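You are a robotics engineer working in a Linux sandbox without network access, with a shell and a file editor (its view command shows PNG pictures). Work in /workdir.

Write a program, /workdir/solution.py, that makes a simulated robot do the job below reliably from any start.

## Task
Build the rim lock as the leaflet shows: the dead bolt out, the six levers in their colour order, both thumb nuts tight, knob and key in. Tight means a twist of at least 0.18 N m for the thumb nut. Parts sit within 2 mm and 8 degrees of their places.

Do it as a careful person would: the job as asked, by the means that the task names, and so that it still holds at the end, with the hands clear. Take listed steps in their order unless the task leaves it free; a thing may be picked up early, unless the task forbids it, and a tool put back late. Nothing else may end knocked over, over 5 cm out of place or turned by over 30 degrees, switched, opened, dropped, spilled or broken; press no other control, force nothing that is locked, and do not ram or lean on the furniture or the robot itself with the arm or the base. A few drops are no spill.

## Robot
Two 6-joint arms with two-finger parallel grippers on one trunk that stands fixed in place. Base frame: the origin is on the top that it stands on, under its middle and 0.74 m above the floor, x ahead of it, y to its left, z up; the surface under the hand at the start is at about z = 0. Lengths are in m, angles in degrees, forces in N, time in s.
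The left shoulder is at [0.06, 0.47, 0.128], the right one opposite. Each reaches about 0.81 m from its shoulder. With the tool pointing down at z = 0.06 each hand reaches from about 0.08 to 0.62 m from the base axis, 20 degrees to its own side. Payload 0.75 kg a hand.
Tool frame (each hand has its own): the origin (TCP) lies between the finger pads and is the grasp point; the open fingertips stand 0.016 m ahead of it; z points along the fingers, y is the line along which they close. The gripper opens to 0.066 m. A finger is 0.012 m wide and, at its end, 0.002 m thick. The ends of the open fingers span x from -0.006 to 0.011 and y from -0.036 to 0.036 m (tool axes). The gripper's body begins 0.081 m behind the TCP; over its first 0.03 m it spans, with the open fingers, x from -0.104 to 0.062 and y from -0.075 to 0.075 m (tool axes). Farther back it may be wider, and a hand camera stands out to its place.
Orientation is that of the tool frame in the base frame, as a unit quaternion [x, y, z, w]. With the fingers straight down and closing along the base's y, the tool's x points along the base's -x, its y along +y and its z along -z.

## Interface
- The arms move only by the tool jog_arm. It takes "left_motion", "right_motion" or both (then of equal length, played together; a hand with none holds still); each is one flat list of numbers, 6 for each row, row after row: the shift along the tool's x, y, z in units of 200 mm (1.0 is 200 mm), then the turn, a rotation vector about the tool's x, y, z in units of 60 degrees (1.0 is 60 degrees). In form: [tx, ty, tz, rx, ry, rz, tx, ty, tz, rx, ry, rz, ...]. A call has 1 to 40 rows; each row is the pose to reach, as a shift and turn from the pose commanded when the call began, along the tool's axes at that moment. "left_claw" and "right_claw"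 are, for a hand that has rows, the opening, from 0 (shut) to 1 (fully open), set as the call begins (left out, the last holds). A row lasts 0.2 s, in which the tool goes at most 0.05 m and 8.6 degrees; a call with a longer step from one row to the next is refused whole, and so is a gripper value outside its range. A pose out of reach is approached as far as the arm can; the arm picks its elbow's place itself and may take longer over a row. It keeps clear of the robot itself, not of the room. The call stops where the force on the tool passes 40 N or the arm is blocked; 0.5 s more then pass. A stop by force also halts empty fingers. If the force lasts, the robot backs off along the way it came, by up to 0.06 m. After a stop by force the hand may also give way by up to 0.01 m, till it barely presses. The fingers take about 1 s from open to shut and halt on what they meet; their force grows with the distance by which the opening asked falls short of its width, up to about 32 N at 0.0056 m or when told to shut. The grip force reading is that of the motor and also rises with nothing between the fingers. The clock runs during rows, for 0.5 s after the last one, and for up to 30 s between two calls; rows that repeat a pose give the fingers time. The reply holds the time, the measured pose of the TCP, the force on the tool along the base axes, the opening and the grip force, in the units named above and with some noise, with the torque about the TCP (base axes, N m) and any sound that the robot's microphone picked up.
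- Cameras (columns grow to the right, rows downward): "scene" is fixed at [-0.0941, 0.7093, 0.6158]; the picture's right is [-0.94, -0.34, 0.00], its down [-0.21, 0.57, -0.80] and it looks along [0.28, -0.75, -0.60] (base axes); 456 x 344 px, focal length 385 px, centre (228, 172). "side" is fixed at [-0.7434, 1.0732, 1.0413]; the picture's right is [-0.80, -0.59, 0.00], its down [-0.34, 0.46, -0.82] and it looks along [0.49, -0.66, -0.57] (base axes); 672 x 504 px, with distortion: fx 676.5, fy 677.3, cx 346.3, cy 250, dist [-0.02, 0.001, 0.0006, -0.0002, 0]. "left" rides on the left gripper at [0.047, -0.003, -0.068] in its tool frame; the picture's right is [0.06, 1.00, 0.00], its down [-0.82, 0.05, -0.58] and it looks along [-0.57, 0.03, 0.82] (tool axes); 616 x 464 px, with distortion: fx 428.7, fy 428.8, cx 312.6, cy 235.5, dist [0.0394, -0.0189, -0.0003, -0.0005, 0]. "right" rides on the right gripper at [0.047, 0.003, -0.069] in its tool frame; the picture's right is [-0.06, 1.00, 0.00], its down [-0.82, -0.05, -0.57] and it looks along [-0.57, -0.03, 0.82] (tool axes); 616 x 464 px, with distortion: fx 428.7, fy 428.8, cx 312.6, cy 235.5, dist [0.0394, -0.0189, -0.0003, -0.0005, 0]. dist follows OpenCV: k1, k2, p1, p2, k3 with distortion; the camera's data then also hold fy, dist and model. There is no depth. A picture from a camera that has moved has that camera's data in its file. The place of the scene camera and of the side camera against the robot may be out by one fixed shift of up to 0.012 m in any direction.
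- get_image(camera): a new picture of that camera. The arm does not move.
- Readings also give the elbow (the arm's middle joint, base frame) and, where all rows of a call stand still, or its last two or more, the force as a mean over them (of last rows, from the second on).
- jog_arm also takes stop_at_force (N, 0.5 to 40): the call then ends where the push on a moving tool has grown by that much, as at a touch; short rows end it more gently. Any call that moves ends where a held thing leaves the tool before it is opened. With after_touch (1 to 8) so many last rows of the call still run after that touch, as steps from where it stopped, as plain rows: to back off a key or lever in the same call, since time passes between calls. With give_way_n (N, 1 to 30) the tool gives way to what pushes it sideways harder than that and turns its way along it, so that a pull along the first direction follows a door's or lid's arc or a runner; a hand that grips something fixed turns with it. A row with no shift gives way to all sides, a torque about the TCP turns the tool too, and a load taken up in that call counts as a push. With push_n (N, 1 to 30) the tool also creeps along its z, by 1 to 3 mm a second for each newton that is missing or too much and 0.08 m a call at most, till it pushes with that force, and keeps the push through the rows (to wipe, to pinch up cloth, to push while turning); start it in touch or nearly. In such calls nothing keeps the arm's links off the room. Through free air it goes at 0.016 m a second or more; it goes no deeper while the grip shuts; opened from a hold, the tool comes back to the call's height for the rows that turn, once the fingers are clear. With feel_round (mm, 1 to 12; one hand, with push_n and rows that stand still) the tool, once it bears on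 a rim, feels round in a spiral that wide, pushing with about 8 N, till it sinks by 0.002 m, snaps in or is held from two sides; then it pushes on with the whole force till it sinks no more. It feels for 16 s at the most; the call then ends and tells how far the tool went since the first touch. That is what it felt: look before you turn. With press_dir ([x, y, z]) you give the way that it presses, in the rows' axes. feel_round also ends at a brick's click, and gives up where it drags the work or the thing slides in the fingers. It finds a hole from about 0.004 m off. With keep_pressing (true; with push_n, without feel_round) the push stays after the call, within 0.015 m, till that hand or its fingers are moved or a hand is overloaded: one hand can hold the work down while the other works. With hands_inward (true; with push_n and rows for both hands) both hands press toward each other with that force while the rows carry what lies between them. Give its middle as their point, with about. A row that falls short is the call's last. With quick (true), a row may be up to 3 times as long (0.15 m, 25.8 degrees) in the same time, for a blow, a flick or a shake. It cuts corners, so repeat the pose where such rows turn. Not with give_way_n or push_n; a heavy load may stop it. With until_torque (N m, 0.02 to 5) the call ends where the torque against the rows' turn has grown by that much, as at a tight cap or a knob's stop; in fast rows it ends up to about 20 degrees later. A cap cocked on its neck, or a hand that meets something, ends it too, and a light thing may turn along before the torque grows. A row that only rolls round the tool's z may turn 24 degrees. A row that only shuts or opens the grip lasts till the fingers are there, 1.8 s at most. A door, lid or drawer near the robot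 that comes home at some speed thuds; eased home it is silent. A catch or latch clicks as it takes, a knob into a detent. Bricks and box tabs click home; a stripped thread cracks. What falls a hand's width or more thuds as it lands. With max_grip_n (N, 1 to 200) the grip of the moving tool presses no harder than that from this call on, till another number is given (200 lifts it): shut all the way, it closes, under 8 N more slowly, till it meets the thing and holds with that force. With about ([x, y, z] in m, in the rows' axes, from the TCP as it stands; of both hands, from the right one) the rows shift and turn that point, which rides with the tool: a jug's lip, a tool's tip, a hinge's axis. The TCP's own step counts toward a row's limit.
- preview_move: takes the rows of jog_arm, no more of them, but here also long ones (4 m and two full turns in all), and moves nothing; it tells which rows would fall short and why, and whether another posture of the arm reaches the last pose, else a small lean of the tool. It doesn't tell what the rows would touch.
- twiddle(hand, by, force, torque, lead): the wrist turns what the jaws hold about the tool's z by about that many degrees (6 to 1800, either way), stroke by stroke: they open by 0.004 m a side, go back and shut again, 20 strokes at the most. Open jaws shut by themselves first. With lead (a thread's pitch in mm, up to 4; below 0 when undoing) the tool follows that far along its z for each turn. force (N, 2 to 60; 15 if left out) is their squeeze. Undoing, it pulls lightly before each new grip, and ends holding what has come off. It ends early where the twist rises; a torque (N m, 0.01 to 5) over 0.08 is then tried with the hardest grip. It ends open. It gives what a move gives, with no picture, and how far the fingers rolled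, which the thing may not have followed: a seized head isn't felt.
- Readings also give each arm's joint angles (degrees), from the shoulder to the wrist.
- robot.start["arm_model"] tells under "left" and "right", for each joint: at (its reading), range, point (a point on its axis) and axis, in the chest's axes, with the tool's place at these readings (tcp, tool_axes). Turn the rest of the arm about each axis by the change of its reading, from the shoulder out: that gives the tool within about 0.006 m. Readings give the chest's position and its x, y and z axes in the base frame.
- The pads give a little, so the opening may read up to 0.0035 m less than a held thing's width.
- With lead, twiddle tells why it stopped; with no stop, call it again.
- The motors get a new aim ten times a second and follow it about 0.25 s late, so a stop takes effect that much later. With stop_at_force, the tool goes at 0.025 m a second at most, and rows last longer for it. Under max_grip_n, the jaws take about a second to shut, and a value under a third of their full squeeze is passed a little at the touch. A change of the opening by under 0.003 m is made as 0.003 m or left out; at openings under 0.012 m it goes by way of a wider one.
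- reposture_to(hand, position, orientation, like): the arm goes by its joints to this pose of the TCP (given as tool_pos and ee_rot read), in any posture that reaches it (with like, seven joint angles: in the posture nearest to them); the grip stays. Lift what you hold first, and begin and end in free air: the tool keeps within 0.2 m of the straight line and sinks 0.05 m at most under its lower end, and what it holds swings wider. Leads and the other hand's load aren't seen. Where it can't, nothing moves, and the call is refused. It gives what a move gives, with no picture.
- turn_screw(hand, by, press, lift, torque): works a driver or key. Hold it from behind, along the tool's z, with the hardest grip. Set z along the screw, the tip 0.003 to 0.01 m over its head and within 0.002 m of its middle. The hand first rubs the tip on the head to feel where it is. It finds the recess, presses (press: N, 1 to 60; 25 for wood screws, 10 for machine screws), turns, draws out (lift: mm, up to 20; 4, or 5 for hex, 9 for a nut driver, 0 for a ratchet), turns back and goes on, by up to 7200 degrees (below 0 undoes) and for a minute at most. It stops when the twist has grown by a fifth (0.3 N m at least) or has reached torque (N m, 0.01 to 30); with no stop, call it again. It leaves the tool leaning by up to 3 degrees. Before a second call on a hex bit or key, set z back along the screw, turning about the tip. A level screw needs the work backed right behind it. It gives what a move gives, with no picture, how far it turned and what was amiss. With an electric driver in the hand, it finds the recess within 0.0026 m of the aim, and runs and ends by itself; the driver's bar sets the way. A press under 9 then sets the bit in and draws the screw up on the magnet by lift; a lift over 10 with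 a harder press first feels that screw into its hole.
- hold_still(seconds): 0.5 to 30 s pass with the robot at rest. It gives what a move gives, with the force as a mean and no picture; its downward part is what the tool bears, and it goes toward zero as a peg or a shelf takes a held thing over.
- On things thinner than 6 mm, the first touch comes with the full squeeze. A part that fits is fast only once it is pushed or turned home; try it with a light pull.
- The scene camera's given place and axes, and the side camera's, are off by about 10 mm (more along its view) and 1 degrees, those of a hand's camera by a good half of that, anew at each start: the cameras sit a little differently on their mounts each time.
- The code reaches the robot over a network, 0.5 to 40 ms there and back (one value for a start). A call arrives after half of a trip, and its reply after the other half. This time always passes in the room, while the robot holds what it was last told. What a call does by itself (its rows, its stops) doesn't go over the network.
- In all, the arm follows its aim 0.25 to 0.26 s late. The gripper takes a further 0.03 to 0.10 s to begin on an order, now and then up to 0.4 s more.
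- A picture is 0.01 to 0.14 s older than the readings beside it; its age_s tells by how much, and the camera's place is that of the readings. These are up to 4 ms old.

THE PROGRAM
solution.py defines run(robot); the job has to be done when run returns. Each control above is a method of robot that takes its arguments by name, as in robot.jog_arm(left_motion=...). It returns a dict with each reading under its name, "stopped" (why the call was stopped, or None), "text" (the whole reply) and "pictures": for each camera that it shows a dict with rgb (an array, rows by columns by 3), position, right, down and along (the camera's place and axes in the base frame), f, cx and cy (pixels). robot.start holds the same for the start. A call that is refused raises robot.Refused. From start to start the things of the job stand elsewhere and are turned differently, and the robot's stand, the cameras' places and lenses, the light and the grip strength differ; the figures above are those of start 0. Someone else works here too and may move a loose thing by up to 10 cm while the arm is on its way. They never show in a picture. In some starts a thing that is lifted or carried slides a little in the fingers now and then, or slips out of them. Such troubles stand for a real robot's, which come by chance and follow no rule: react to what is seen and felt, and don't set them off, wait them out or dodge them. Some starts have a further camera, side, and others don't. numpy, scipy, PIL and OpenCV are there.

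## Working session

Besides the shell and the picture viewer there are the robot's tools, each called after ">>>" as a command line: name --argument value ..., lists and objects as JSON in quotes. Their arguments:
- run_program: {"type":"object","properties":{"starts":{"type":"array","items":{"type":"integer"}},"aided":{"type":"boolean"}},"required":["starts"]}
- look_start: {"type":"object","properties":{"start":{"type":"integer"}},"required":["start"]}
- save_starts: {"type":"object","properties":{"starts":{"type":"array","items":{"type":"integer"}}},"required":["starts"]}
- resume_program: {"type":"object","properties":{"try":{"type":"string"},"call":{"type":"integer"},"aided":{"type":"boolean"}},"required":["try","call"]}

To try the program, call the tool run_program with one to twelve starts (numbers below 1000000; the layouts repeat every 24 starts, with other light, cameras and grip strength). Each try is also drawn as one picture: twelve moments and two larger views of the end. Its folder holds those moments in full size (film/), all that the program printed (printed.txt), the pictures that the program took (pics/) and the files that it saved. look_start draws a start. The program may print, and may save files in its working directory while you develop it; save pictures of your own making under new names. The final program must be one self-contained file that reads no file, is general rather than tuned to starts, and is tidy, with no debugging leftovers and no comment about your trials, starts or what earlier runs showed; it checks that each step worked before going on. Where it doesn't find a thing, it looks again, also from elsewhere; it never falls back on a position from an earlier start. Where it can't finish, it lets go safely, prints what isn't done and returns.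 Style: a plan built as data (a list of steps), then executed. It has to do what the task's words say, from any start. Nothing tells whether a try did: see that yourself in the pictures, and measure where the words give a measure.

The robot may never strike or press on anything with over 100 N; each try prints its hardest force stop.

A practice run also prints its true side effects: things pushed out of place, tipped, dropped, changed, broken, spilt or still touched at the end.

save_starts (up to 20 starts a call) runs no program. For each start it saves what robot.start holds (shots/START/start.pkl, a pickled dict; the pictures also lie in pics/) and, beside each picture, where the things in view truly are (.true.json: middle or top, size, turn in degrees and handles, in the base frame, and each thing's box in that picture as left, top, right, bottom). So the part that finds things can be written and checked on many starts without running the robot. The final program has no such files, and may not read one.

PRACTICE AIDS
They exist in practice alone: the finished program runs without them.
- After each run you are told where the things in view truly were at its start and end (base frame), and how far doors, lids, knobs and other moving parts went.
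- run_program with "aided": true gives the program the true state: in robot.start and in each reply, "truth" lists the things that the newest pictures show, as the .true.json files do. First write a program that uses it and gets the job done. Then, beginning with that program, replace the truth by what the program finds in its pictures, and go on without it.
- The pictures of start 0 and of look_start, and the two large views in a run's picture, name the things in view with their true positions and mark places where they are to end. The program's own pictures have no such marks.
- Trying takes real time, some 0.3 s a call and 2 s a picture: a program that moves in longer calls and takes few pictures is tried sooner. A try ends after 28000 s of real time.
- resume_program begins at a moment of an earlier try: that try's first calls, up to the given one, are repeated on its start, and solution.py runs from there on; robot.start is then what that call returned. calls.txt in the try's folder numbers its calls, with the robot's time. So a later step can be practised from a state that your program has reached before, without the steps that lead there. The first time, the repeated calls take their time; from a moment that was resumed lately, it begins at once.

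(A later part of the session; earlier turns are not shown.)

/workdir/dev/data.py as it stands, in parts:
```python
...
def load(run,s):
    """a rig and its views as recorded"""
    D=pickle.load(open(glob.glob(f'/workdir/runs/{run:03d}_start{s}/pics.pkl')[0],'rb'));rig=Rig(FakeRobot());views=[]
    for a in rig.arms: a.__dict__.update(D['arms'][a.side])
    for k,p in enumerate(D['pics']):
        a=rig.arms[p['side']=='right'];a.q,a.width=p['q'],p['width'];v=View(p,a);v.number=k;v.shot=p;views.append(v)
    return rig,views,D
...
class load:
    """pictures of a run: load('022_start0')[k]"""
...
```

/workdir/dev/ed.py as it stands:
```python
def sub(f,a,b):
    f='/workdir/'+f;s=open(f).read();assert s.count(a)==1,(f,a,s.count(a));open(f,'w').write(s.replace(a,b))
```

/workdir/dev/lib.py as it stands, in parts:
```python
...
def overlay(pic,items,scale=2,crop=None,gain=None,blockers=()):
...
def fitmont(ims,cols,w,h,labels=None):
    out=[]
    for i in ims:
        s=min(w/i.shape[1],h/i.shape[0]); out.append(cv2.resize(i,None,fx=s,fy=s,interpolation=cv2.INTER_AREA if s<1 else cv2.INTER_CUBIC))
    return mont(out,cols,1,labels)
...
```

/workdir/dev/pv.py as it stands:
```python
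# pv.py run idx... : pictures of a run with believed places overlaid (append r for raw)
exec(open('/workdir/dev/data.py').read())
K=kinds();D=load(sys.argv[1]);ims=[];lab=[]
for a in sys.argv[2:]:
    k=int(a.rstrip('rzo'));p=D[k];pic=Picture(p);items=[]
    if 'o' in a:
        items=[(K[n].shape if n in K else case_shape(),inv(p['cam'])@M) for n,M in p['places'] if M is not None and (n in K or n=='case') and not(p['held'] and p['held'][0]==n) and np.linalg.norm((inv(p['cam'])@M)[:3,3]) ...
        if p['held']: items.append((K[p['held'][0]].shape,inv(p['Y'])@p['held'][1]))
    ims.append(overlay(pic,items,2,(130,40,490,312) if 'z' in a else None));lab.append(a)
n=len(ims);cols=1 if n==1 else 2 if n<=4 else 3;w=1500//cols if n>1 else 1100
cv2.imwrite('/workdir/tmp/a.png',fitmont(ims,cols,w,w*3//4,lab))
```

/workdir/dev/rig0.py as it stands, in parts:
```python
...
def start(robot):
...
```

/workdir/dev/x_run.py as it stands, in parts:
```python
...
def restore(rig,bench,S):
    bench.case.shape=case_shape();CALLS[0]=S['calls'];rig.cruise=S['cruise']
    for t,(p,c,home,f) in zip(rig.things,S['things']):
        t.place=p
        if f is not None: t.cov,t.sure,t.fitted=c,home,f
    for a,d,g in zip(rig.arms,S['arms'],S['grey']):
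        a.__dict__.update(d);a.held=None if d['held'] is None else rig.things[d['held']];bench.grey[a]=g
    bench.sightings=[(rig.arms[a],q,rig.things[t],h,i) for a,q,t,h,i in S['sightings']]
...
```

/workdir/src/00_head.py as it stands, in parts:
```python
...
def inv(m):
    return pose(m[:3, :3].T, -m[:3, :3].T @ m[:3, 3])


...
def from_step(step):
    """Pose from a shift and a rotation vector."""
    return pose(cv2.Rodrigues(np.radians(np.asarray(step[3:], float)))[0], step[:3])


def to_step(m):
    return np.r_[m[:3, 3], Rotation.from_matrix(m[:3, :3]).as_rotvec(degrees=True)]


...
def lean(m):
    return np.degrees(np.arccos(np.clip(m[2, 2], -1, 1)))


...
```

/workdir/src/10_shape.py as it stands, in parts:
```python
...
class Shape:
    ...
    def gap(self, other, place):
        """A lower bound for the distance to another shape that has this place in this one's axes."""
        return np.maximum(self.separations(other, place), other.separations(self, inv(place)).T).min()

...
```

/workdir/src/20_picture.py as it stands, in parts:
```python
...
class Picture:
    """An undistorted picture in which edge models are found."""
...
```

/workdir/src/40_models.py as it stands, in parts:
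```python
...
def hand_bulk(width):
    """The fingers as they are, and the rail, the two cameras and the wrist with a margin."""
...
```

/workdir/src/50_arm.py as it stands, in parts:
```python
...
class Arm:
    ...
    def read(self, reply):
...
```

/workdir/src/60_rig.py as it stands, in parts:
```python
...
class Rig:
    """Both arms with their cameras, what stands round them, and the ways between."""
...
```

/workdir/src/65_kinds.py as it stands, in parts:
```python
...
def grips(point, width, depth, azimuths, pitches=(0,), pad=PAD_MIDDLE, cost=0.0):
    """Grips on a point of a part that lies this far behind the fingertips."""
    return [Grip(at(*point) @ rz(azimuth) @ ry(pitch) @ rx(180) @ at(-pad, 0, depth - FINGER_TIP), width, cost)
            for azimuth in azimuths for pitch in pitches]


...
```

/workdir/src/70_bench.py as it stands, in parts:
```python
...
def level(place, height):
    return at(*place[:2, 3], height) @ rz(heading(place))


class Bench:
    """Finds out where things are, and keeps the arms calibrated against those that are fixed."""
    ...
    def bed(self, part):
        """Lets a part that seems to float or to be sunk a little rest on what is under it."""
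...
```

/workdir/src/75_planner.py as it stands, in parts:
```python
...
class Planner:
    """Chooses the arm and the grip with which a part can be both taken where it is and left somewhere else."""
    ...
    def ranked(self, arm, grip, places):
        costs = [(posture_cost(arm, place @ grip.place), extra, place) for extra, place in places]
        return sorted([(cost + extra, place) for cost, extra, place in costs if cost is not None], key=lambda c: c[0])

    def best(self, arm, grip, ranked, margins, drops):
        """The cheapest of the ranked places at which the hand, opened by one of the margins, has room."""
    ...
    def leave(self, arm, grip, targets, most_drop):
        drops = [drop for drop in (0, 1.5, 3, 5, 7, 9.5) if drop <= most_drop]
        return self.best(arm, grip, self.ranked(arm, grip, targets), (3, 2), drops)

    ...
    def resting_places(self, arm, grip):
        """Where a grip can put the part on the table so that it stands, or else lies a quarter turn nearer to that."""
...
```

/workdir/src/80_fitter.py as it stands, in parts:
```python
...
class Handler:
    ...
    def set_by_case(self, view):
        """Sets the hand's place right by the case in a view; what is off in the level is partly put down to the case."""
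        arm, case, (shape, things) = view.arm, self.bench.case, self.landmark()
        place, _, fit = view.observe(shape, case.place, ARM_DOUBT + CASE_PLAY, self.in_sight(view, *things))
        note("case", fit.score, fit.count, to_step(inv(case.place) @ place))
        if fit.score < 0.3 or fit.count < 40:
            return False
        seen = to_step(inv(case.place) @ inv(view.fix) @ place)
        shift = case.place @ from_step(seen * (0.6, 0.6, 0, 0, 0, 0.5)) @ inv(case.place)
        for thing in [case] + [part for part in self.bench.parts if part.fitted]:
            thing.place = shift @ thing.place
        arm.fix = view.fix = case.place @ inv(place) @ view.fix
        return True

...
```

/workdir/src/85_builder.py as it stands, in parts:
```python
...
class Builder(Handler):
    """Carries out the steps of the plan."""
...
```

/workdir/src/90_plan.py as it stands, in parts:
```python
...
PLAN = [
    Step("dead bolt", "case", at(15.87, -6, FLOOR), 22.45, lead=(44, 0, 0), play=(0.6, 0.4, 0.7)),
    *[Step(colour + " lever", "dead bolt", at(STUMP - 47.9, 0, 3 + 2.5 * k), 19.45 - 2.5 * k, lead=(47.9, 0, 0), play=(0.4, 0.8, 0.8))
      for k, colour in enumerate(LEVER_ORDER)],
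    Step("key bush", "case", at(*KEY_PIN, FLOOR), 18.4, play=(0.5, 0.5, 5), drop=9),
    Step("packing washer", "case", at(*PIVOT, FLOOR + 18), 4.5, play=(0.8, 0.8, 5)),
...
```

View /workdir/tmp/a.png

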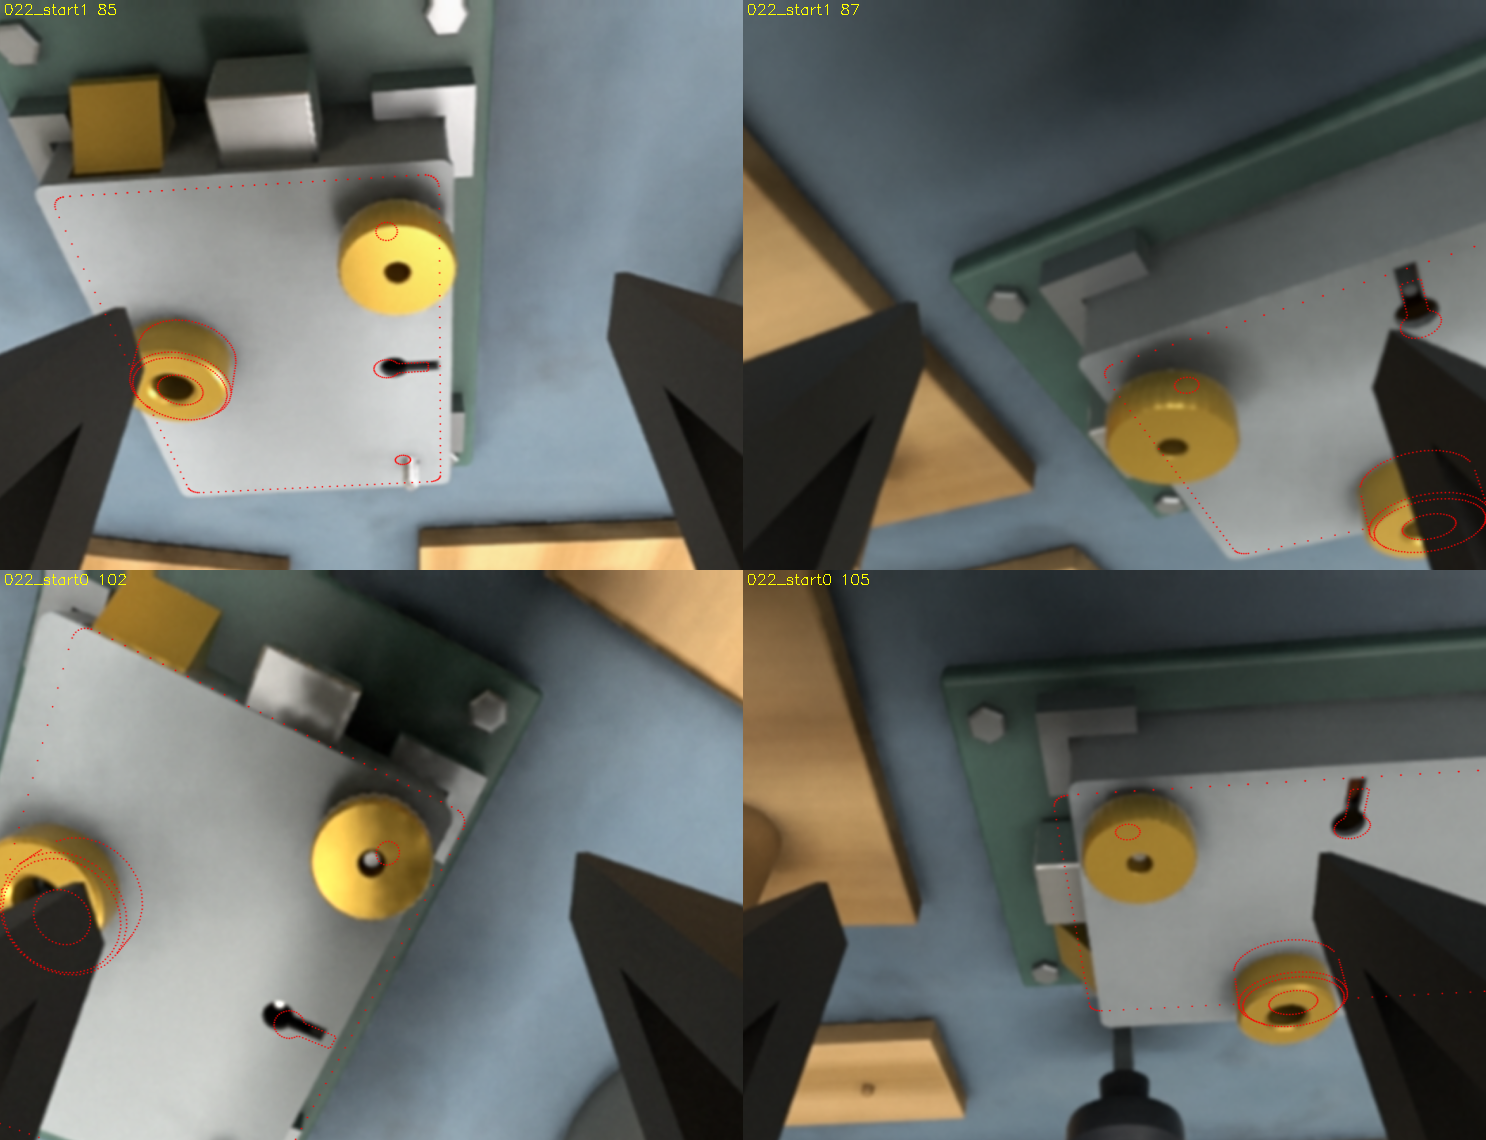

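```bash
cd /workdir && cat >> dev/data.py <<'E'
class FakeRobot:
    Refused=Exception
    def __init__(s): s.start=pickle.load(open('/workdir/shots/0/start.pkl','rb'))
def world(run,k):
    """rig, bench and builder as they were before step k"""
    exec(open('/workdir/dev/x_run.py').read().split('def state')[1].join(['def state','']).split('def _picture')[0],globals());globals()['CALLS']=[0]
    rig=Rig(FakeRobot());bench=Bench(rig,[s.name for s in PLAN]);restore(rig,bench,pickle.load(open(f'/workdir/runs/{run}/state{k}.pkl','rb')))
    for t in rig.things:
        if t.place is not None: t.place=from_step(to_step(t.place))
    return rig,bench,Builder(rig,bench)
E
python3 - <<'E'
exec(open('/workdir/dev/data.py').read())
D=load('022_start0')
for k in (40,70,85,93,101): 
    C=dict(D.pics[k]['places'])['case'];print(k,np.abs(C[:3,:3].T@C[:3,:3]-np.eye(3)).max())
E
grep -A8 "==== step 7" runs/022_start4/log.txt | cut -c1-150; grep -A8 "==== step 11" runs/022_start6/log.txt | cut -c1-150;  grep -A42 "==== step 10" runs/022_start0/log.txt | cut -c1-130
```

```text
40 3.1248337251099656e-12
70 6.150368914159543e-08
85 0.0012100182590664144
93 0.010837573497799458
101 0.03216041641840428
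==== step 7 key bush call 238 cpu 35 real 483
[273 p64] inspect key bush 1 False False
[275 p65] inspect key bush 2 0.69 [ 267.09 -340.51    5.27    4.94  122.13  130.91]
[275 p65] move None
[275 p65] aside None
[275 p65] SNAG there is no way to take the key bush
[280 p66] inspect key bush 1 False False
[282 p67] inspect key bush 2 0.64 [ 267.08 -340.9     5.44    4.91  125.47  128.35]
[282 p67] move None
==== step 11 follower call 361 cpu 54 real 724
[363 p70] inspect follower 1 False False
[366 p71] inspect follower 2 0.6 [ 173.39 -362.5     8.78    7.53 -127.19  126.65]
[366 p71] move None
[366 p71] aside None
[366 p71] SNAG there is no way to take the follower
[371 p72] inspect follower 1 False False
[374 p73] inspect follower 2 0.48 [ 173.26 -362.61    8.76    7.67 -127.98  125.96]
[374 p73] move None
==== step 10 latch spring call 355 cpu 44 real 799
[355 p74] move ('right', np.float64(0.5), 23, 15, 0, 0, 12)
[358 p75] latch spring 0.58 99 [ 0.26  0.99 -0.32 -0.01 -0.07  0.12]
[362 p75] before grip [-0.38 -0.12  0.09 -0.01 -0.54 -0.04]
[364 p75] after grip [-0.71 -0.16  0.11  0.   -0.63  0.02] 7.7
[367 p76] in hand 0.48 0.56 0.56 77 [-1.31 -0.47  1.81  0.55  2.07  0.66]
[367 p76] case 0.64 159 [-0.05  0.04  0.24 -0.23 -0.05 -0.07]
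[372 p76] over [ 0.7  -0.53 -7.3   1.46  0.82  0.22] 0 15
[373 p76]   lower 0 [ 1.38 -0.56 -7.24  1.59  0.51  0.57] [0.5 3.4 6.2]
[374 p76]   lower 1 [ 1.39 -0.64 -7.32  1.58  0.42  0.56] [1.  3.4 6.1]
[376 p76]   lower 2 [ 0.1  -0.66 -7.25  1.78  0.14  0.79] [0.4 1.3 2.9]
[378 p76]   lower 3 [ 0.58 -1.25 -7.4   1.83 -0.45  0.36] [-0.5 -1.4  0.6]
[380 p76]   lower 4 [ 0.53 -2.38 -7.2   2.09 -0.98 -0.03] [-0.2 -0.6  1.6]
[382 p77] in hand 0.57 0.57 0.57 77 [-1.06 -0.08  1.76 -0.17 -4.32 -1.56]
[382 p77] case 0.59 158 [-0.12  0.13 -0.12  0.01  0.01  0.1 ]
[386 p77] over [  0.03   0.58 -10.45   1.27  -2.    -0.88] 0 15
[387 p77]   lower 0 [-0.41  0.19 -6.84  1.11 -2.09 -1.51] [0.9 3.2 0.7]
[388 p77]   lower 0 [ 0.17 -0.26 -5.54  0.98 -2.36 -1.64] [1.  3.6 1.3]
[389 p77]   lower 0 [ 0.34 -0.32 -5.19  0.97 -2.43 -1.67] [0.5 2.6 3. ]
[390 p77]   lower 1 [ 0.31 -0.24 -5.22  0.91 -2.77 -1.78] [ 0.3 -0.2  4. ]
[392 p77]   lower 2 [ 0.49 -0.32 -5.43  0.73 -3.31 -2.31] [1.7 4.1 4.5]
[394 p77]   lower 3 [ 1.07 -1.05 -4.56  1.27 -1.37  0.05] [-0.3 -5.1  1.4]
[396 p77]   lower 4 [ 0.01 -0.   -3.2   1.5  -1.44 -0.45] [0.3 2.4 1.4]
[397 p77]   lower 0 [ 0.28  0.55 -1.85  1.67 -1.55 -0.94] [0.6 3.1 0.7]
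[398 p77]   lower 0 [-0.03 -0.45  0.56  1.51 -1.69 -1.07] [ 0.2 -1.9 -0.7]
[402 p78] case 0.72 405 [ 0.59 -0.2  -0.07  0.07 -0.09 -0.27]
[402 p78] latch spring 0.38 88 [ 0.53  0.36 -0.14  0.01 -1.23  1.86]
[402 p78] seated [ 0.53  0.36 -0.14  0.01 -1.23  1.86] 0.48
  truth latch spring [0.212, 0.02, 0.023] 180.0 90
==== step 11 follower call 402 cpu 45 real 1069
[404 p79] inspect follower 1 False False
[407 p80] inspect follower 2 0.71 [ 132.86 -354.72    2.53    0.21   -0.35  155.06]
[407 p80] move ('right', np.float64(2.4), 30.5, 20.5, 0, 20, 20)
[411 p81] follower 0.96 138 [ 0.11  0.02  0.75 -0.07 -0.05  0.63]
[414 p81] before grip [-0.31 -0.76  0.08  0.23 -1.06 -0.22]
[416 p81] after grip [-0.81 -0.95  0.36  0.28 -1.12 -0.39] 14.8
[420 p82] in hand 0.77 0.77 0.77 110 [-0.08  0.06  0.08 -0.08  0.01  0.12]
[420 p82] case 0.64 361 [ 0.32 -0.22  0.03 -0.08 -0.11 -0.13]
[423 p82] over [  0.43  -0.02 -18.82   0.53  -0.14  -0.24] 1.5 22
[424 p82]   lower 0 [  0.03   0.43 -17.17   0.58  -0.06   0.11] [-0.9 -1.9  0.3]
[425 p82]   lower 0 [ -0.54  -0.2  -14.96   0.51   0.07   0.67] [ 0.  -1.5  0.8]
[426 p82]   lower 0 [ -0.96  -0.02 -12.94   0.58   0.32   0.5 ] [-0.4 -1.6  0.6]
[427 p82]   lower 0 [  0.2    0.32 -12.09   0.67   0.1    0.4 ] [-0.1 -0.1  0.7]
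```

```bash
cd /workdir && python3 - <<'E'
exec(open('dev/ed.py').read())
sub('src/80_fitter.py','''        shift = case.place @ from_step(seen * (0.6, 0.6, 0, 0, 0, 0.5)) @ inv(case.place)
''','''        shift = level(case.place @ from_step(seen * (0.6, 0.6, 0, 0, 0, 0.5)) @ inv(case.place), 0)
''')
E
cat > tmp/pl.py <<'E'
exec(open('/workdir/dev/data.py').read())
import time
for run,k,st in (('022_start4',7,[267.09,-340.51,5.27,4.94,122.13,130.91]),('022_start6',11,[173.39,-362.5,8.78,7.53,-127.19,126.65])):
    rig,bench,b=world(run,k);step=PLAN[k];part=bench.parts[k];part.place=from_step(st);bench.bed(part);print(part.place)
    pl=Planner(rig,bench,part);print([(round(c,1),p) for c,p in pl.free_spots])
    arm=rig.arms[1]
    for g in part.kind.grips[::1 if k==7 else 5]:
        t=pl.ranked(arm,g,[(0,part.place@tw) for tw in part.kind.twins])
        if not t: continue
        r=pl.resting_places(arm,g);tk=pl.best(arm,g,t,(7,4.5,2.5),[0]);lv=r and pl.leave(arm,g,r,5)
        if r or k==11: print(round(g.pitch),len(t),[(round(180-lean(p@g.place)),round(pl.rooms[arm].gap(hand_bulk(g.width+5),p@g.place),1)) for c,p in t[:6]],len(r),tk and round(tk.cost,1),lv and round(lv.cost,1))
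E
python3 tmp/pl.py
```

```text
[[  -1.      0.03    0.05  267.09]
 [   0.05   -0.07    1.   -340.51]
 [   0.03    1.      0.07    6.94]
 [   0.      0.      0.      1.  ]]
[(np.float64(0.2), (310, 0)), (np.float64(0.3), (325, 60)), (np.float64(1.8), (295, -60)), (np.float64(2.1), (100, 105)), (np.float64(2.2), (280, 90)), (np.float64(2.3), (250, 330)), (np.float64(2.4), (100, 0)), (np.float64(2.4), (100, -60))]
-70 12 [(16, np.float64(-4.5)), (23, np.float64(-4.9)), (24, np.float64(-0.3)), (29, np.float64(-0.5)), (27, np.float64(-0.4)), (21, np.float64(-4.7))] 128 None None
-60 11 [(26, np.float64(-5.2)), (30, np.float64(-6.3)), (34, np.float64(-0.3)), (38, np.float64(-0.6)), (29, np.float64(-5.4)), (40, np.float64(-9.0))] 256 None 4.5
-50 11 [(36, np.float64(-5.8)), (39, np.float64(-7.8)), (44, np.float64(-1.0)), (46, np.float64(-9.8)), (47, np.float64(-5.5)), (38, np.float64(-15.1))] 256 None 3.3
-40 5 [(46, np.float64(-22.2)), (48, np.float64(-9.5)), (53, np.float64(-15.0)), (56, np.float64(-14.5)), (54, np.float64(-9.1))] 256 None 2.7
-30 2 [(58, np.float64(-25.0)), (56, np.float64(-35.1))] 256 None 2.0
30 3 [(56, np.float64(-44.7)), (57, np.float64(-49.8)), (58, np.float64(-50.9))] 256 None 1.8
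40 8 [(46, np.float64(-28.3)), (47, np.float64(-38.8)), (48, np.float64(-25.5)), (52, np.float64(-32.8)), (54, np.float64(-27.2)), (53, np.float64(-30.6))] 256 None 2.5
50 12 [(36, np.float64(-11.3)), (38, np.float64(-22.3)), (39, np.float64(-8.6)), (44, np.float64(-29.4)), (44, np.float64(-6.7)), (46, np.float64(-9.8))] 256 None 3.2
60 13 [(26, np.float64(-6.5)), (29, np.float64(-6.6)), (30, np.float64(-6.9)), (34, np.float64(-0.3)), (37, np.float64(-10.8)), (38, np.float64(-4.3))] 256 None 4.4
70 13 [(16, np.float64(-5.4)), (21, np.float64(-6.1)), (23, np.float64(-6.2)), (24, np.float64(-0.3)), (29, np.float64(-0.5)), (32, np.float64(-8.2))] 128 None 7.0
[[  -1.     -0.06    0.05  173.39]
 [  -0.06    0.     -1.   -362.5 ]
 [   0.06   -1.     -0.01    8.36]
 [   0.      0.      0.      1.  ]]
[(np.float64(0.3), (340, 30)), (np.float64(0.4), (340, -45)), (np.float64(0.8), (310, 75)), (np.float64(1.7), (295, -75)), (np.float64(2.1), (355, 105)), (np.float64(2.2), (220, 135)), (np.float64(2.8), (280, 30)), (np.float64(3.1), (100, 0))]
```

```bash
cd /workdir && grep -A34 "==== step 11" runs/022_start1/log.txt | cut -c1-120 | tail -29; grep -A22 "==== step 9" runs/022_start1/log.txt | cut -c1-120 | tail -17; python3 dev/pv.py 022_start0 75oz 76oz 78oz 82oz
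```

```text
[344 p66] after grip [ 0.07 -0.14 -0.66  0.17 -0.52  0.17] 15.0
[348 p67] in hand 0.83 0.82 0.83 145 [ 0.2  -0.01 -0.18 -0.72  0.09  0.48]
[348 p67] case 0.58 460 [-0.69 -0.01  0.24  0.05  0.02  0.29]
[349 p67] over [  0.45  -0.42 -18.72   0.58   0.56   0.64] 0 22
[350 p67]   lower 0 [ -0.9    0.02 -15.84   0.68   0.59   0.13] [0.1 0.2 0.4]
[351 p67]   lower 0 [ -1.51   0.2  -13.46   0.6    0.56   0.08] [-0.2  2.   0.8]
[352 p67]   lower 0 [ -0.59  -0.24 -10.32   0.56   0.48   0.07] [-0.1 -0.5  1.5]
[353 p67]   lower 0 [-0.29  0.52 -6.04  0.59 -0.05  0.03] [0.1 3.1 6.1]
[354 p67]   lower 0 [ 0.21  0.33 -6.05  0.59 -0.03  0.03] [-3.8 -6.7  8.7]
[355 p67]   lower 1 [ 0.19  0.17 -5.98  0.63  0.11  0.04] [-1.8 -4.9  6. ]
[357 p67]   lower 2 [ 0.41 -1.11 -5.66  0.62  0.15  0.26] [-0.3 -0.6  5. ]
[359 p67]   lower 3 [-0.14 -1.29 -5.66  0.69 -0.29 -0.03] [0.2 1.9 6.2]
[361 p67]   lower 4 [ 0.75 -2.22 -5.7   0.86 -0.46  0.46] [-0.2 -0.1  5.8]
[363 p68] in hand 0.87 0.87 0.87 147 [ 0.04  0.   -0.07 -0.04  1.46  0.74]
[363 p68] case 0.6 501 [-0.03 -0.02 -0.16  0.06 -0.07  0.06]
[367 p68] over [ -0.12  -0.14 -20.24  -0.88   0.28   0.01] 0 22
[368 p68]   lower 0 [ -0.13   0.16 -17.35  -0.73   0.46   0.04] [-0.5 -2.   0.8]
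[369 p68]   lower 0 [  1.36  -0.24 -15.17  -0.81   0.25   0.03] [0.1 0.9 1.3]
[370 p68]   lower 0 [ -1.     0.42 -12.19  -0.71   0.55   0.05] [0.8 1.7 0.5]
[371 p68]   lower 0 [ 1.06 -0.24 -7.89 -0.79  0.26  0.04] [-0.2 -0.3  0.5]
[372 p68]   lower 0 [-0.94  0.12 -2.76 -0.86  0.27  0.02] [0.  2.5 0.4]
[373 p68]   lower 0 [ 0.14 -0.14 -0.47 -0.91  0.14  0.01] [-0.5 -1.1 -0.1]
[377 p69] case 0.61 560 [-0.06 -0.07  0.16 -0.04  0.02 -0.05]
[377 p69] follower 0.81 186 [-0.31  0.03  0.12 -0.2  -0.14 -0.56]
[377 p69] seated [-0.32  0.06  0.12 -0.2  -0.14 -0.56] 0.98
  truth knob follower [0.212, -0.013, 0.021] -91.0 0
==== step 12 cover call 377 cpu 43 real 892
[377 p69] move ('left', np.float64(0.2), 42, 34, 0, 0, 0)
[382 p70] cover 0.74 416 [ 0.27 -0.29 -1.03  0.35  0.23 -0.2 ]
[293 p59] case 0.73 582 [-0.15  0.22  0.39  0.14  0.05 -0.09]
[293 p59] over [ -0.69   0.   -27.21   0.42   0.27   0.19] 9.5 32
[294 p59]   lower 0 [ -1.35  -0.84 -23.44   0.09   0.12  -0.04] [ 0.6  2.1 -1.3]
[295 p59]   lower 0 [ -0.8   -0.78 -21.8    0.03  -0.33   0.  ] [1.3 1.5 5.8]
[296 p59]   lower 0 [ -0.51  -0.81 -21.42  -0.01  -0.44   0.  ] [0.3 1.8 4.7]
[297 p59]   lower 1 [  0.06  -0.85 -21.11  -0.15  -0.94   0.  ] [-0.1  3.9  5.8]
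[299 p59]   lower 2 [  1.61  -1.48 -20.8   -0.09  -1.06  -0.11] [-0.1 -1.1  3.2]
[301 p59]   lower 3 [  1.42  -0.89 -19.88  -0.1   -1.36  -0.17] [1.1 1.3 3.8]
[303 p59]   lower 4 [  0.64   0.21 -17.05   0.14  -0.63  -0.39] [ 0.6  0.9 -0.6]
[304 p59]   lower 0 [  0.48   0.   -11.31   0.13  -0.16  -0.21] [-1.6 -1.1 -0.9]
[305 p59]   lower 0 [ 0.35  0.06 -9.98  0.07 -0.26 -0.03] [-0.1  2.8  0.2]
[309 p60] case 0.71 873 [ 0.38  0.11 -0.18  0.   -0.02  0.03]
[309 p60] latch 0.78 497 [-0.92 -1.11 -1.42  0.36  1.11  1.93]
[309 p60] seated [-0.81 -1.2  -1.39  0.36  1.11  1.93] 0.87
  truth latch bolt [0.21, -0.04, 0.02] -89.0 0
==== step 10 latch spring call 309 cpu 39 real 682
[309 p60] move ('right', np.float64(0.5), 23, 15, 0, 0, 12)
```

View /workdir/tmp/a.png

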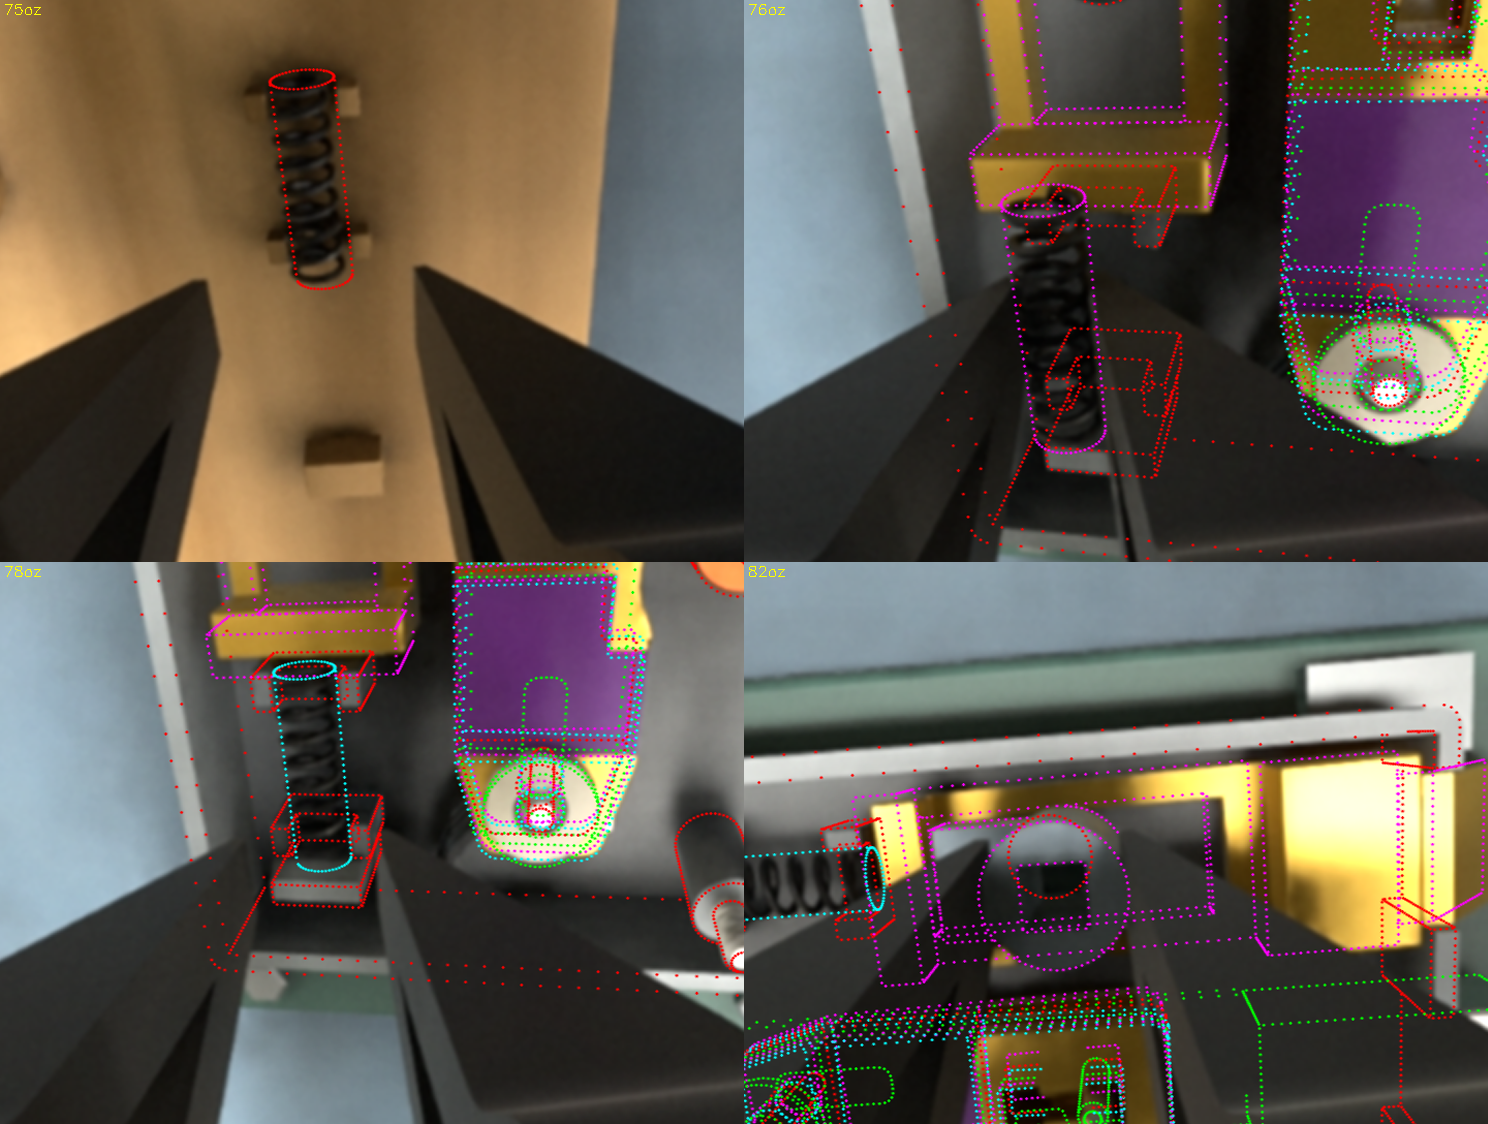

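```bash
cd /workdir && ls start0/pics shots/0 shots/0/pics; python3 -c "
import json
d=json.load(open('start0/pics/000_scene.json'));print(list(d))
import glob
f=glob.glob('shots/0/pics/*scene*true.json')[0];d=json.load(open(f));print(type(d),len(d));print([ (t['name'],t.get('centre'),t.get('size'),[k for k in t if k not in('name','centre','size','yaw','tilt','box')]) for t in (d if isinstance(d,list) else d['things'])])
"
```

```text
shots/0:
pics
start.pkl

shots/0/pics:
000_left.json
000_left.png
000_left.true.json
000_right.json
000_right.png
000_right.true.json
000_scene.json
000_scene.png
000_scene.true.json
000_side.json
000_side.png
000_side.true.json

start0/pics:
000_left.json
000_left.png
000_right.json
000_right.png
000_scene.json
000_scene.png
000_side.json
000_side.png
['position', 'right', 'down', 'along', 'f', 'cx', 'cy', 'age_s']
<class 'dict'> 2
[('dead bolt', [0.041, -0.192, 0.031], [0.12, 0.022, 0.022], ['foot_top_z']), ('red-marked lever', [0.099, 0.195, 0.021], [0.077, 0.029, 0.002], ['foot_top_z']), ('white-marked lever', [0.024, 0.28, 0.021], [0.077, 0.029, 0.002], ['foot_top_z']), ('blue-marked lever', [0.156, 0.206, 0.021], [0.077, 0.029, 0.002], ['foot_top_z']), ('black-marked lever', [0.081, 0.291, 0.021], [0.077, 0.029, 0.002], ['foot_top_z']), ('green-marked lever', [0.042, 0.184, 0.021], [0.077, 0.029, 0.002], ['foot_top_z']), ('purple-marked lever', [0.137, 0.302, 0.021], [0.077, 0.029, 0.002], ['foot_top_z']), ('key bush', [0.262, -0.268, 0.017], [0.014, 0.014, 0.009], ['foot_top_z']), ('latch bolt', [0.097, -0.197, 0.029], [0.089, 0.026, 0.018], ['foot_top_z']), ('knob follower', [0.132, -0.358, 0.012], [0.024, 0.016, 0.024], ['foot_top_z']), ('latch spring', [0.035, -0.298, 0.016], [0.009, 0.009, 0.03], ['foot_top_z']), ('rim lock cover',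 [0.276, 0.269, 0.03], [0.124, 0.092, 0.015], ['foot_top_z']), ('door knob', [0.263, -0.068, 0.034], [0.039, 0.04, 0.068], ['foot_top_z']), ('pipe key', [0.157, -0.23, 0.042], [0.007, 0.027, 0.06], ['foot_top_z']), ('thumb nut', [0.239, -0.138, 0.007], [0.026, 0.026, 0.013], ['foot_top_z']), ('thumb nut', [0.194, -0.426, 0.007], [0.026, 0.026, 0.013], ['foot_top_z'])]
```

View /workdir/runs/022_start1/film.png

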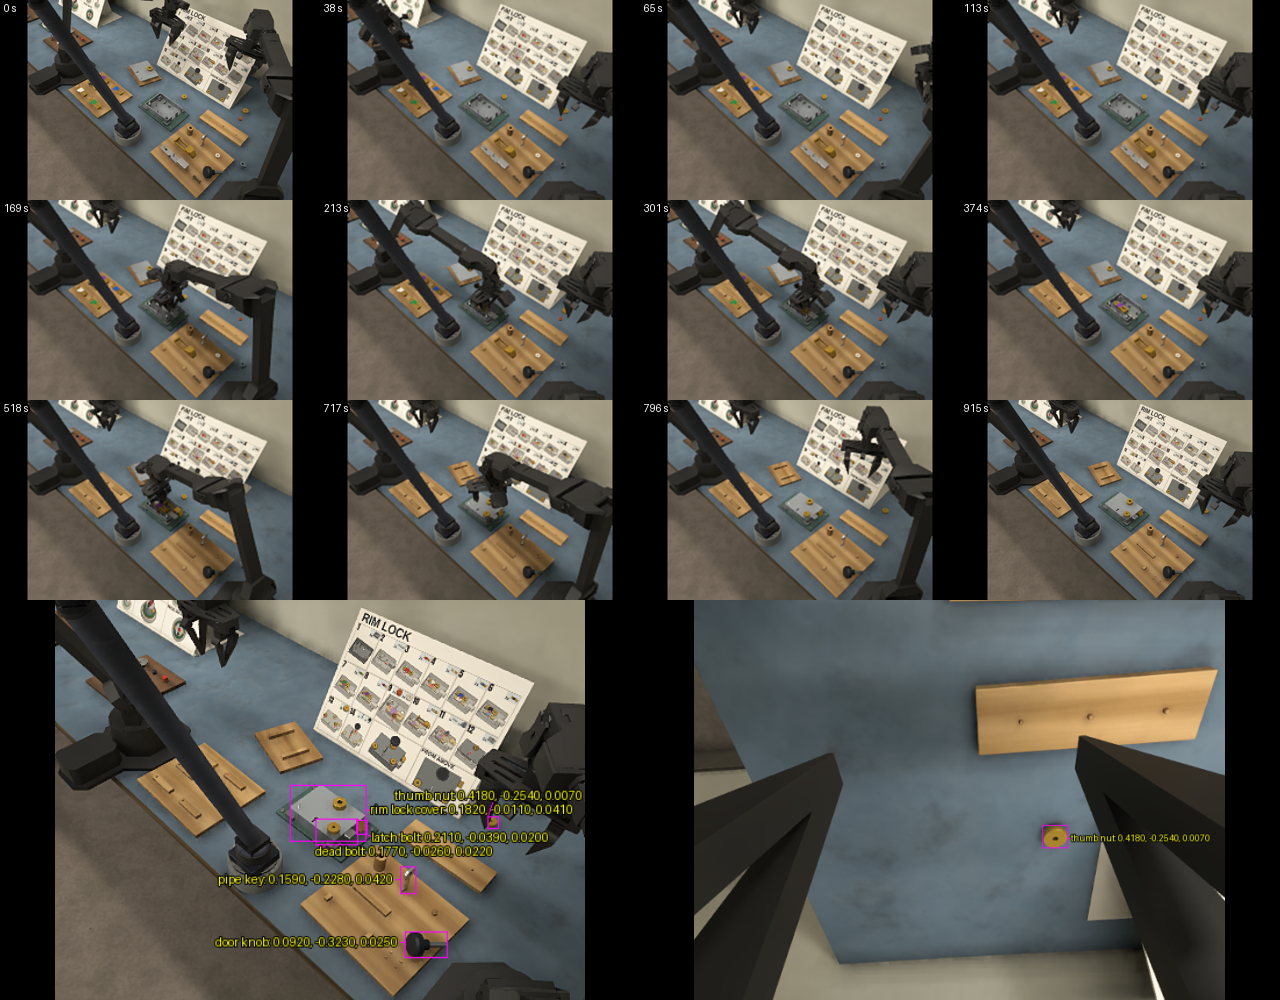

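```bash
cd /workdir && ls -t tmp | head -70 | tr '\n' ' '; grep -l -i "leaf" tmp/*.py; for r in 003 004 005 006 008; do echo $r $(ls runs/${r}_start0/pics | grep -c png) $(ls runs/${r}_start0); done
```

```text
a.png pl.py cov2.py cov.py b.png m12.py p3.py p2.py bound.pkl p1.py t11.py o1.txt t10.py t9.py t8.py o2.txt t6.py t7.py t5.py bench23.pkl bench22.pkl bench20.pkl bench19.pkl bench17.pkl bench16.pkl bench13.pkl bench12.pkl bench6.pkl t2.py t4.py t3.py t1.py m11.py m10.py m9.py m8.py m7.py m6.py m5.py m4.py m3.py m2.py m1.py v11.py c3.py c9.py c8.py c7.py c6.py c5.py c4.py s3.py r1.py s2.py k3.py k2.py kin5.pkl k1.py fing.pkl f3.py X0.pkl f2.py f1.py s1.py case1.pkl c2.py mk_case.py c1.py case0.pkl ba0.py 003 13 calls.txt film film.png pics printed.txt solution.py
004 50 calls.txt film film.png log.pkl pics pics.pkl printed.txt solution.py
005 92 calls.txt film film.png log.pkl pics pics.pkl printed.txt solution.py
006 4 calls.txt film film.png log.pkl pics pics.pkl printed.txt solution.py
008 4 calls.txt film film.png log.pkl pics printed.txt solution.py
```

```bash
cd /workdir && grep -l "30\.4\|15\.87\|28\.0\|rectify" tmp/*.py | tr '\n' ' '; cat tmp/m12.py | head -30; python3 - <<'E'
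exec(open('/workdir/dev/data.py').read())
fs=sorted(glob.glob('runs/003_start0/pics/*.png'))[4:]+sorted(glob.glob('runs/004_start0/pics/*.png'))[4:]
ims=[cv2.imread(f) for f in fs]
cv2.imwrite('tmp/a.png',fitmont(ims,10,150,113,[f[7]+'/'+f.split('/')[-1][:5] for f in fs]))
E
```

```text
tmp/f2.py tmp/f3.py tmp/k1.py tmp/k2.py tmp/k3.py tmp/m1.py tmp/m4.py tmp/m5.py tmp/m6.py tmp/m8.py tmp/m9.py tmp/r1.py tmp/t11.py exec(open('/workdir/dev/data.py').read())
K=kinds();case=case_shape()
def cover(p):
    top=p['t'];arc=circle(p['kx'],p['ky'],p['kr'],18,-60)[:16]
    s=Shape().prism(rectangle(p['x0'],p['x1'],p['y0'],p['y1'],3.5),top-.05,top,solid=False).bulk(-61,61,-45,45,0,top)
    for hole in(np.vstack([arc,[(p['kx']-p['kw'],p['ke']),(p['kx']+p['kw'],p['ke'])]]),): s.mark(np.c_[np.vstack([hole,hole[:1]]),np.full(len(hole)+1,top)])
    s.lathe(p['bx'],p['by'],[(p['br'],top),(p['br'],p['bh']-p['ch']),(p['br']-p['ch'],p['bh'])])
    return s.lathe(p['bx'],p['by'],[(p['hr'],p['bh']-1),(p['hr2'],p['bh'])],hole=True)
make=lambda p:Shape().add(case).add(cover(p))
par=dict(t=2.5,kx=-1.95,ky=-30.1,kr=3.92,kw=1.9,ke=-42.65,x0=-62,x1=62,y0=-46.2,y1=46.2,bx=8,by=28,br=14,bh=15,ch=1,hr=5,hr2=6.27)
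for run,idx in(('019',[35,39,40,41,42,43,48,49,50,52,53,55,57,59,63,64]),('020',[3,4,5,7,9]),):
    D=pickle.load(open(glob.glob(f'runs/{run}*/pics.pkl')[0],'rb'));V=[]
    for k in idx:
        p=D['pics'][k];pic=Picture(p);P=dict(p['places']);b=inv(p['cam'])
        bl=[(fingers_bulk(round(p['width'],1)),inv(p['Y']),1.5)]+[(K[n].shape,b@M,2.5) for n,M in p['places'] if n in('thumb nut','key','knob') and M is not None and not(p['held'] and p['held'][0]==n and np.linalg.norm(M[:2,3]-P['case'][:2,3])>80)]
        if p['held']: bl.append((K[p['held'][0]].shape,inv(p['Y'])@p['held'][1],2))
        V.append([pic,b@P['case'],bl])
    q=learn(make,par,V,posecov=spread(.8,.8,.8,.3,.3,.3))
    if run=='019': show([V[i] for i in(0,3,7,11,13,15)],make(q),cols=3,w=500,h=375)
print([ (t['name'],t['size'],t['foot_top_z']) for p in pickle.load(open('runs/019_start0/pics.pkl','rb'))['pics'][59:60]+pickle.load(open('runs/019_start0/pics.pkl','rb'))['pics'][54:55]+pickle.load(open('runs/019_start0/pics.pkl','rb'))['pics'][64:] for t in p['truth']])
```

View /workdir/tmp/a.png

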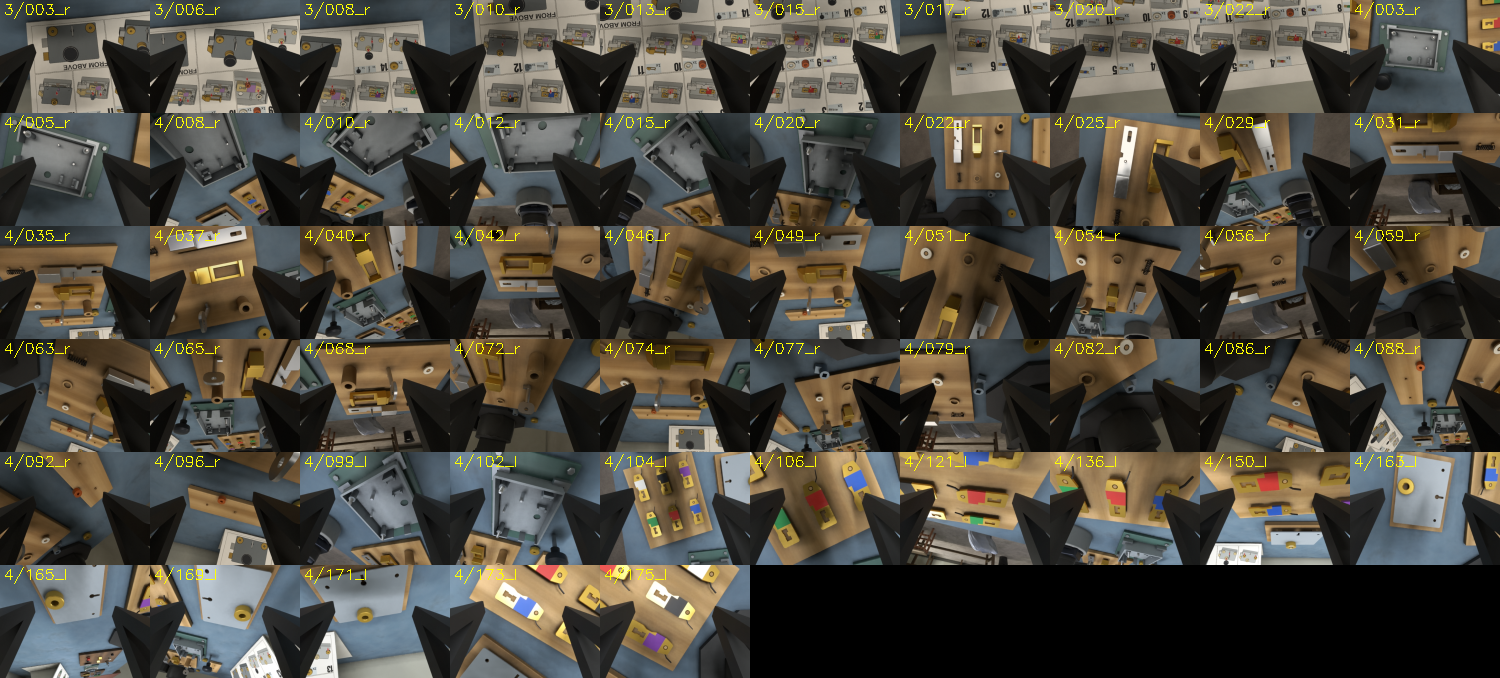

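```bash
cd /workdir && python3 - <<'E'
exec(open('/workdir/dev/data.py').read())
def shot(f):
    j=json.load(open(f[:-3]+'json'));j['rgb']=cv2.imread(f)[:,:,::-1].copy();return Picture(j)
a=overlay(shot('runs/003_start0/pics/003_right.png'),[],3,(100,0,420,220))
b=overlay(shot('runs/003_start0/pics/010_right.png'),[],3,(130,80,330,300))
cv2.imwrite('tmp/a.png',np.hstack([a,b]))
E
```

```text
(no output)
```

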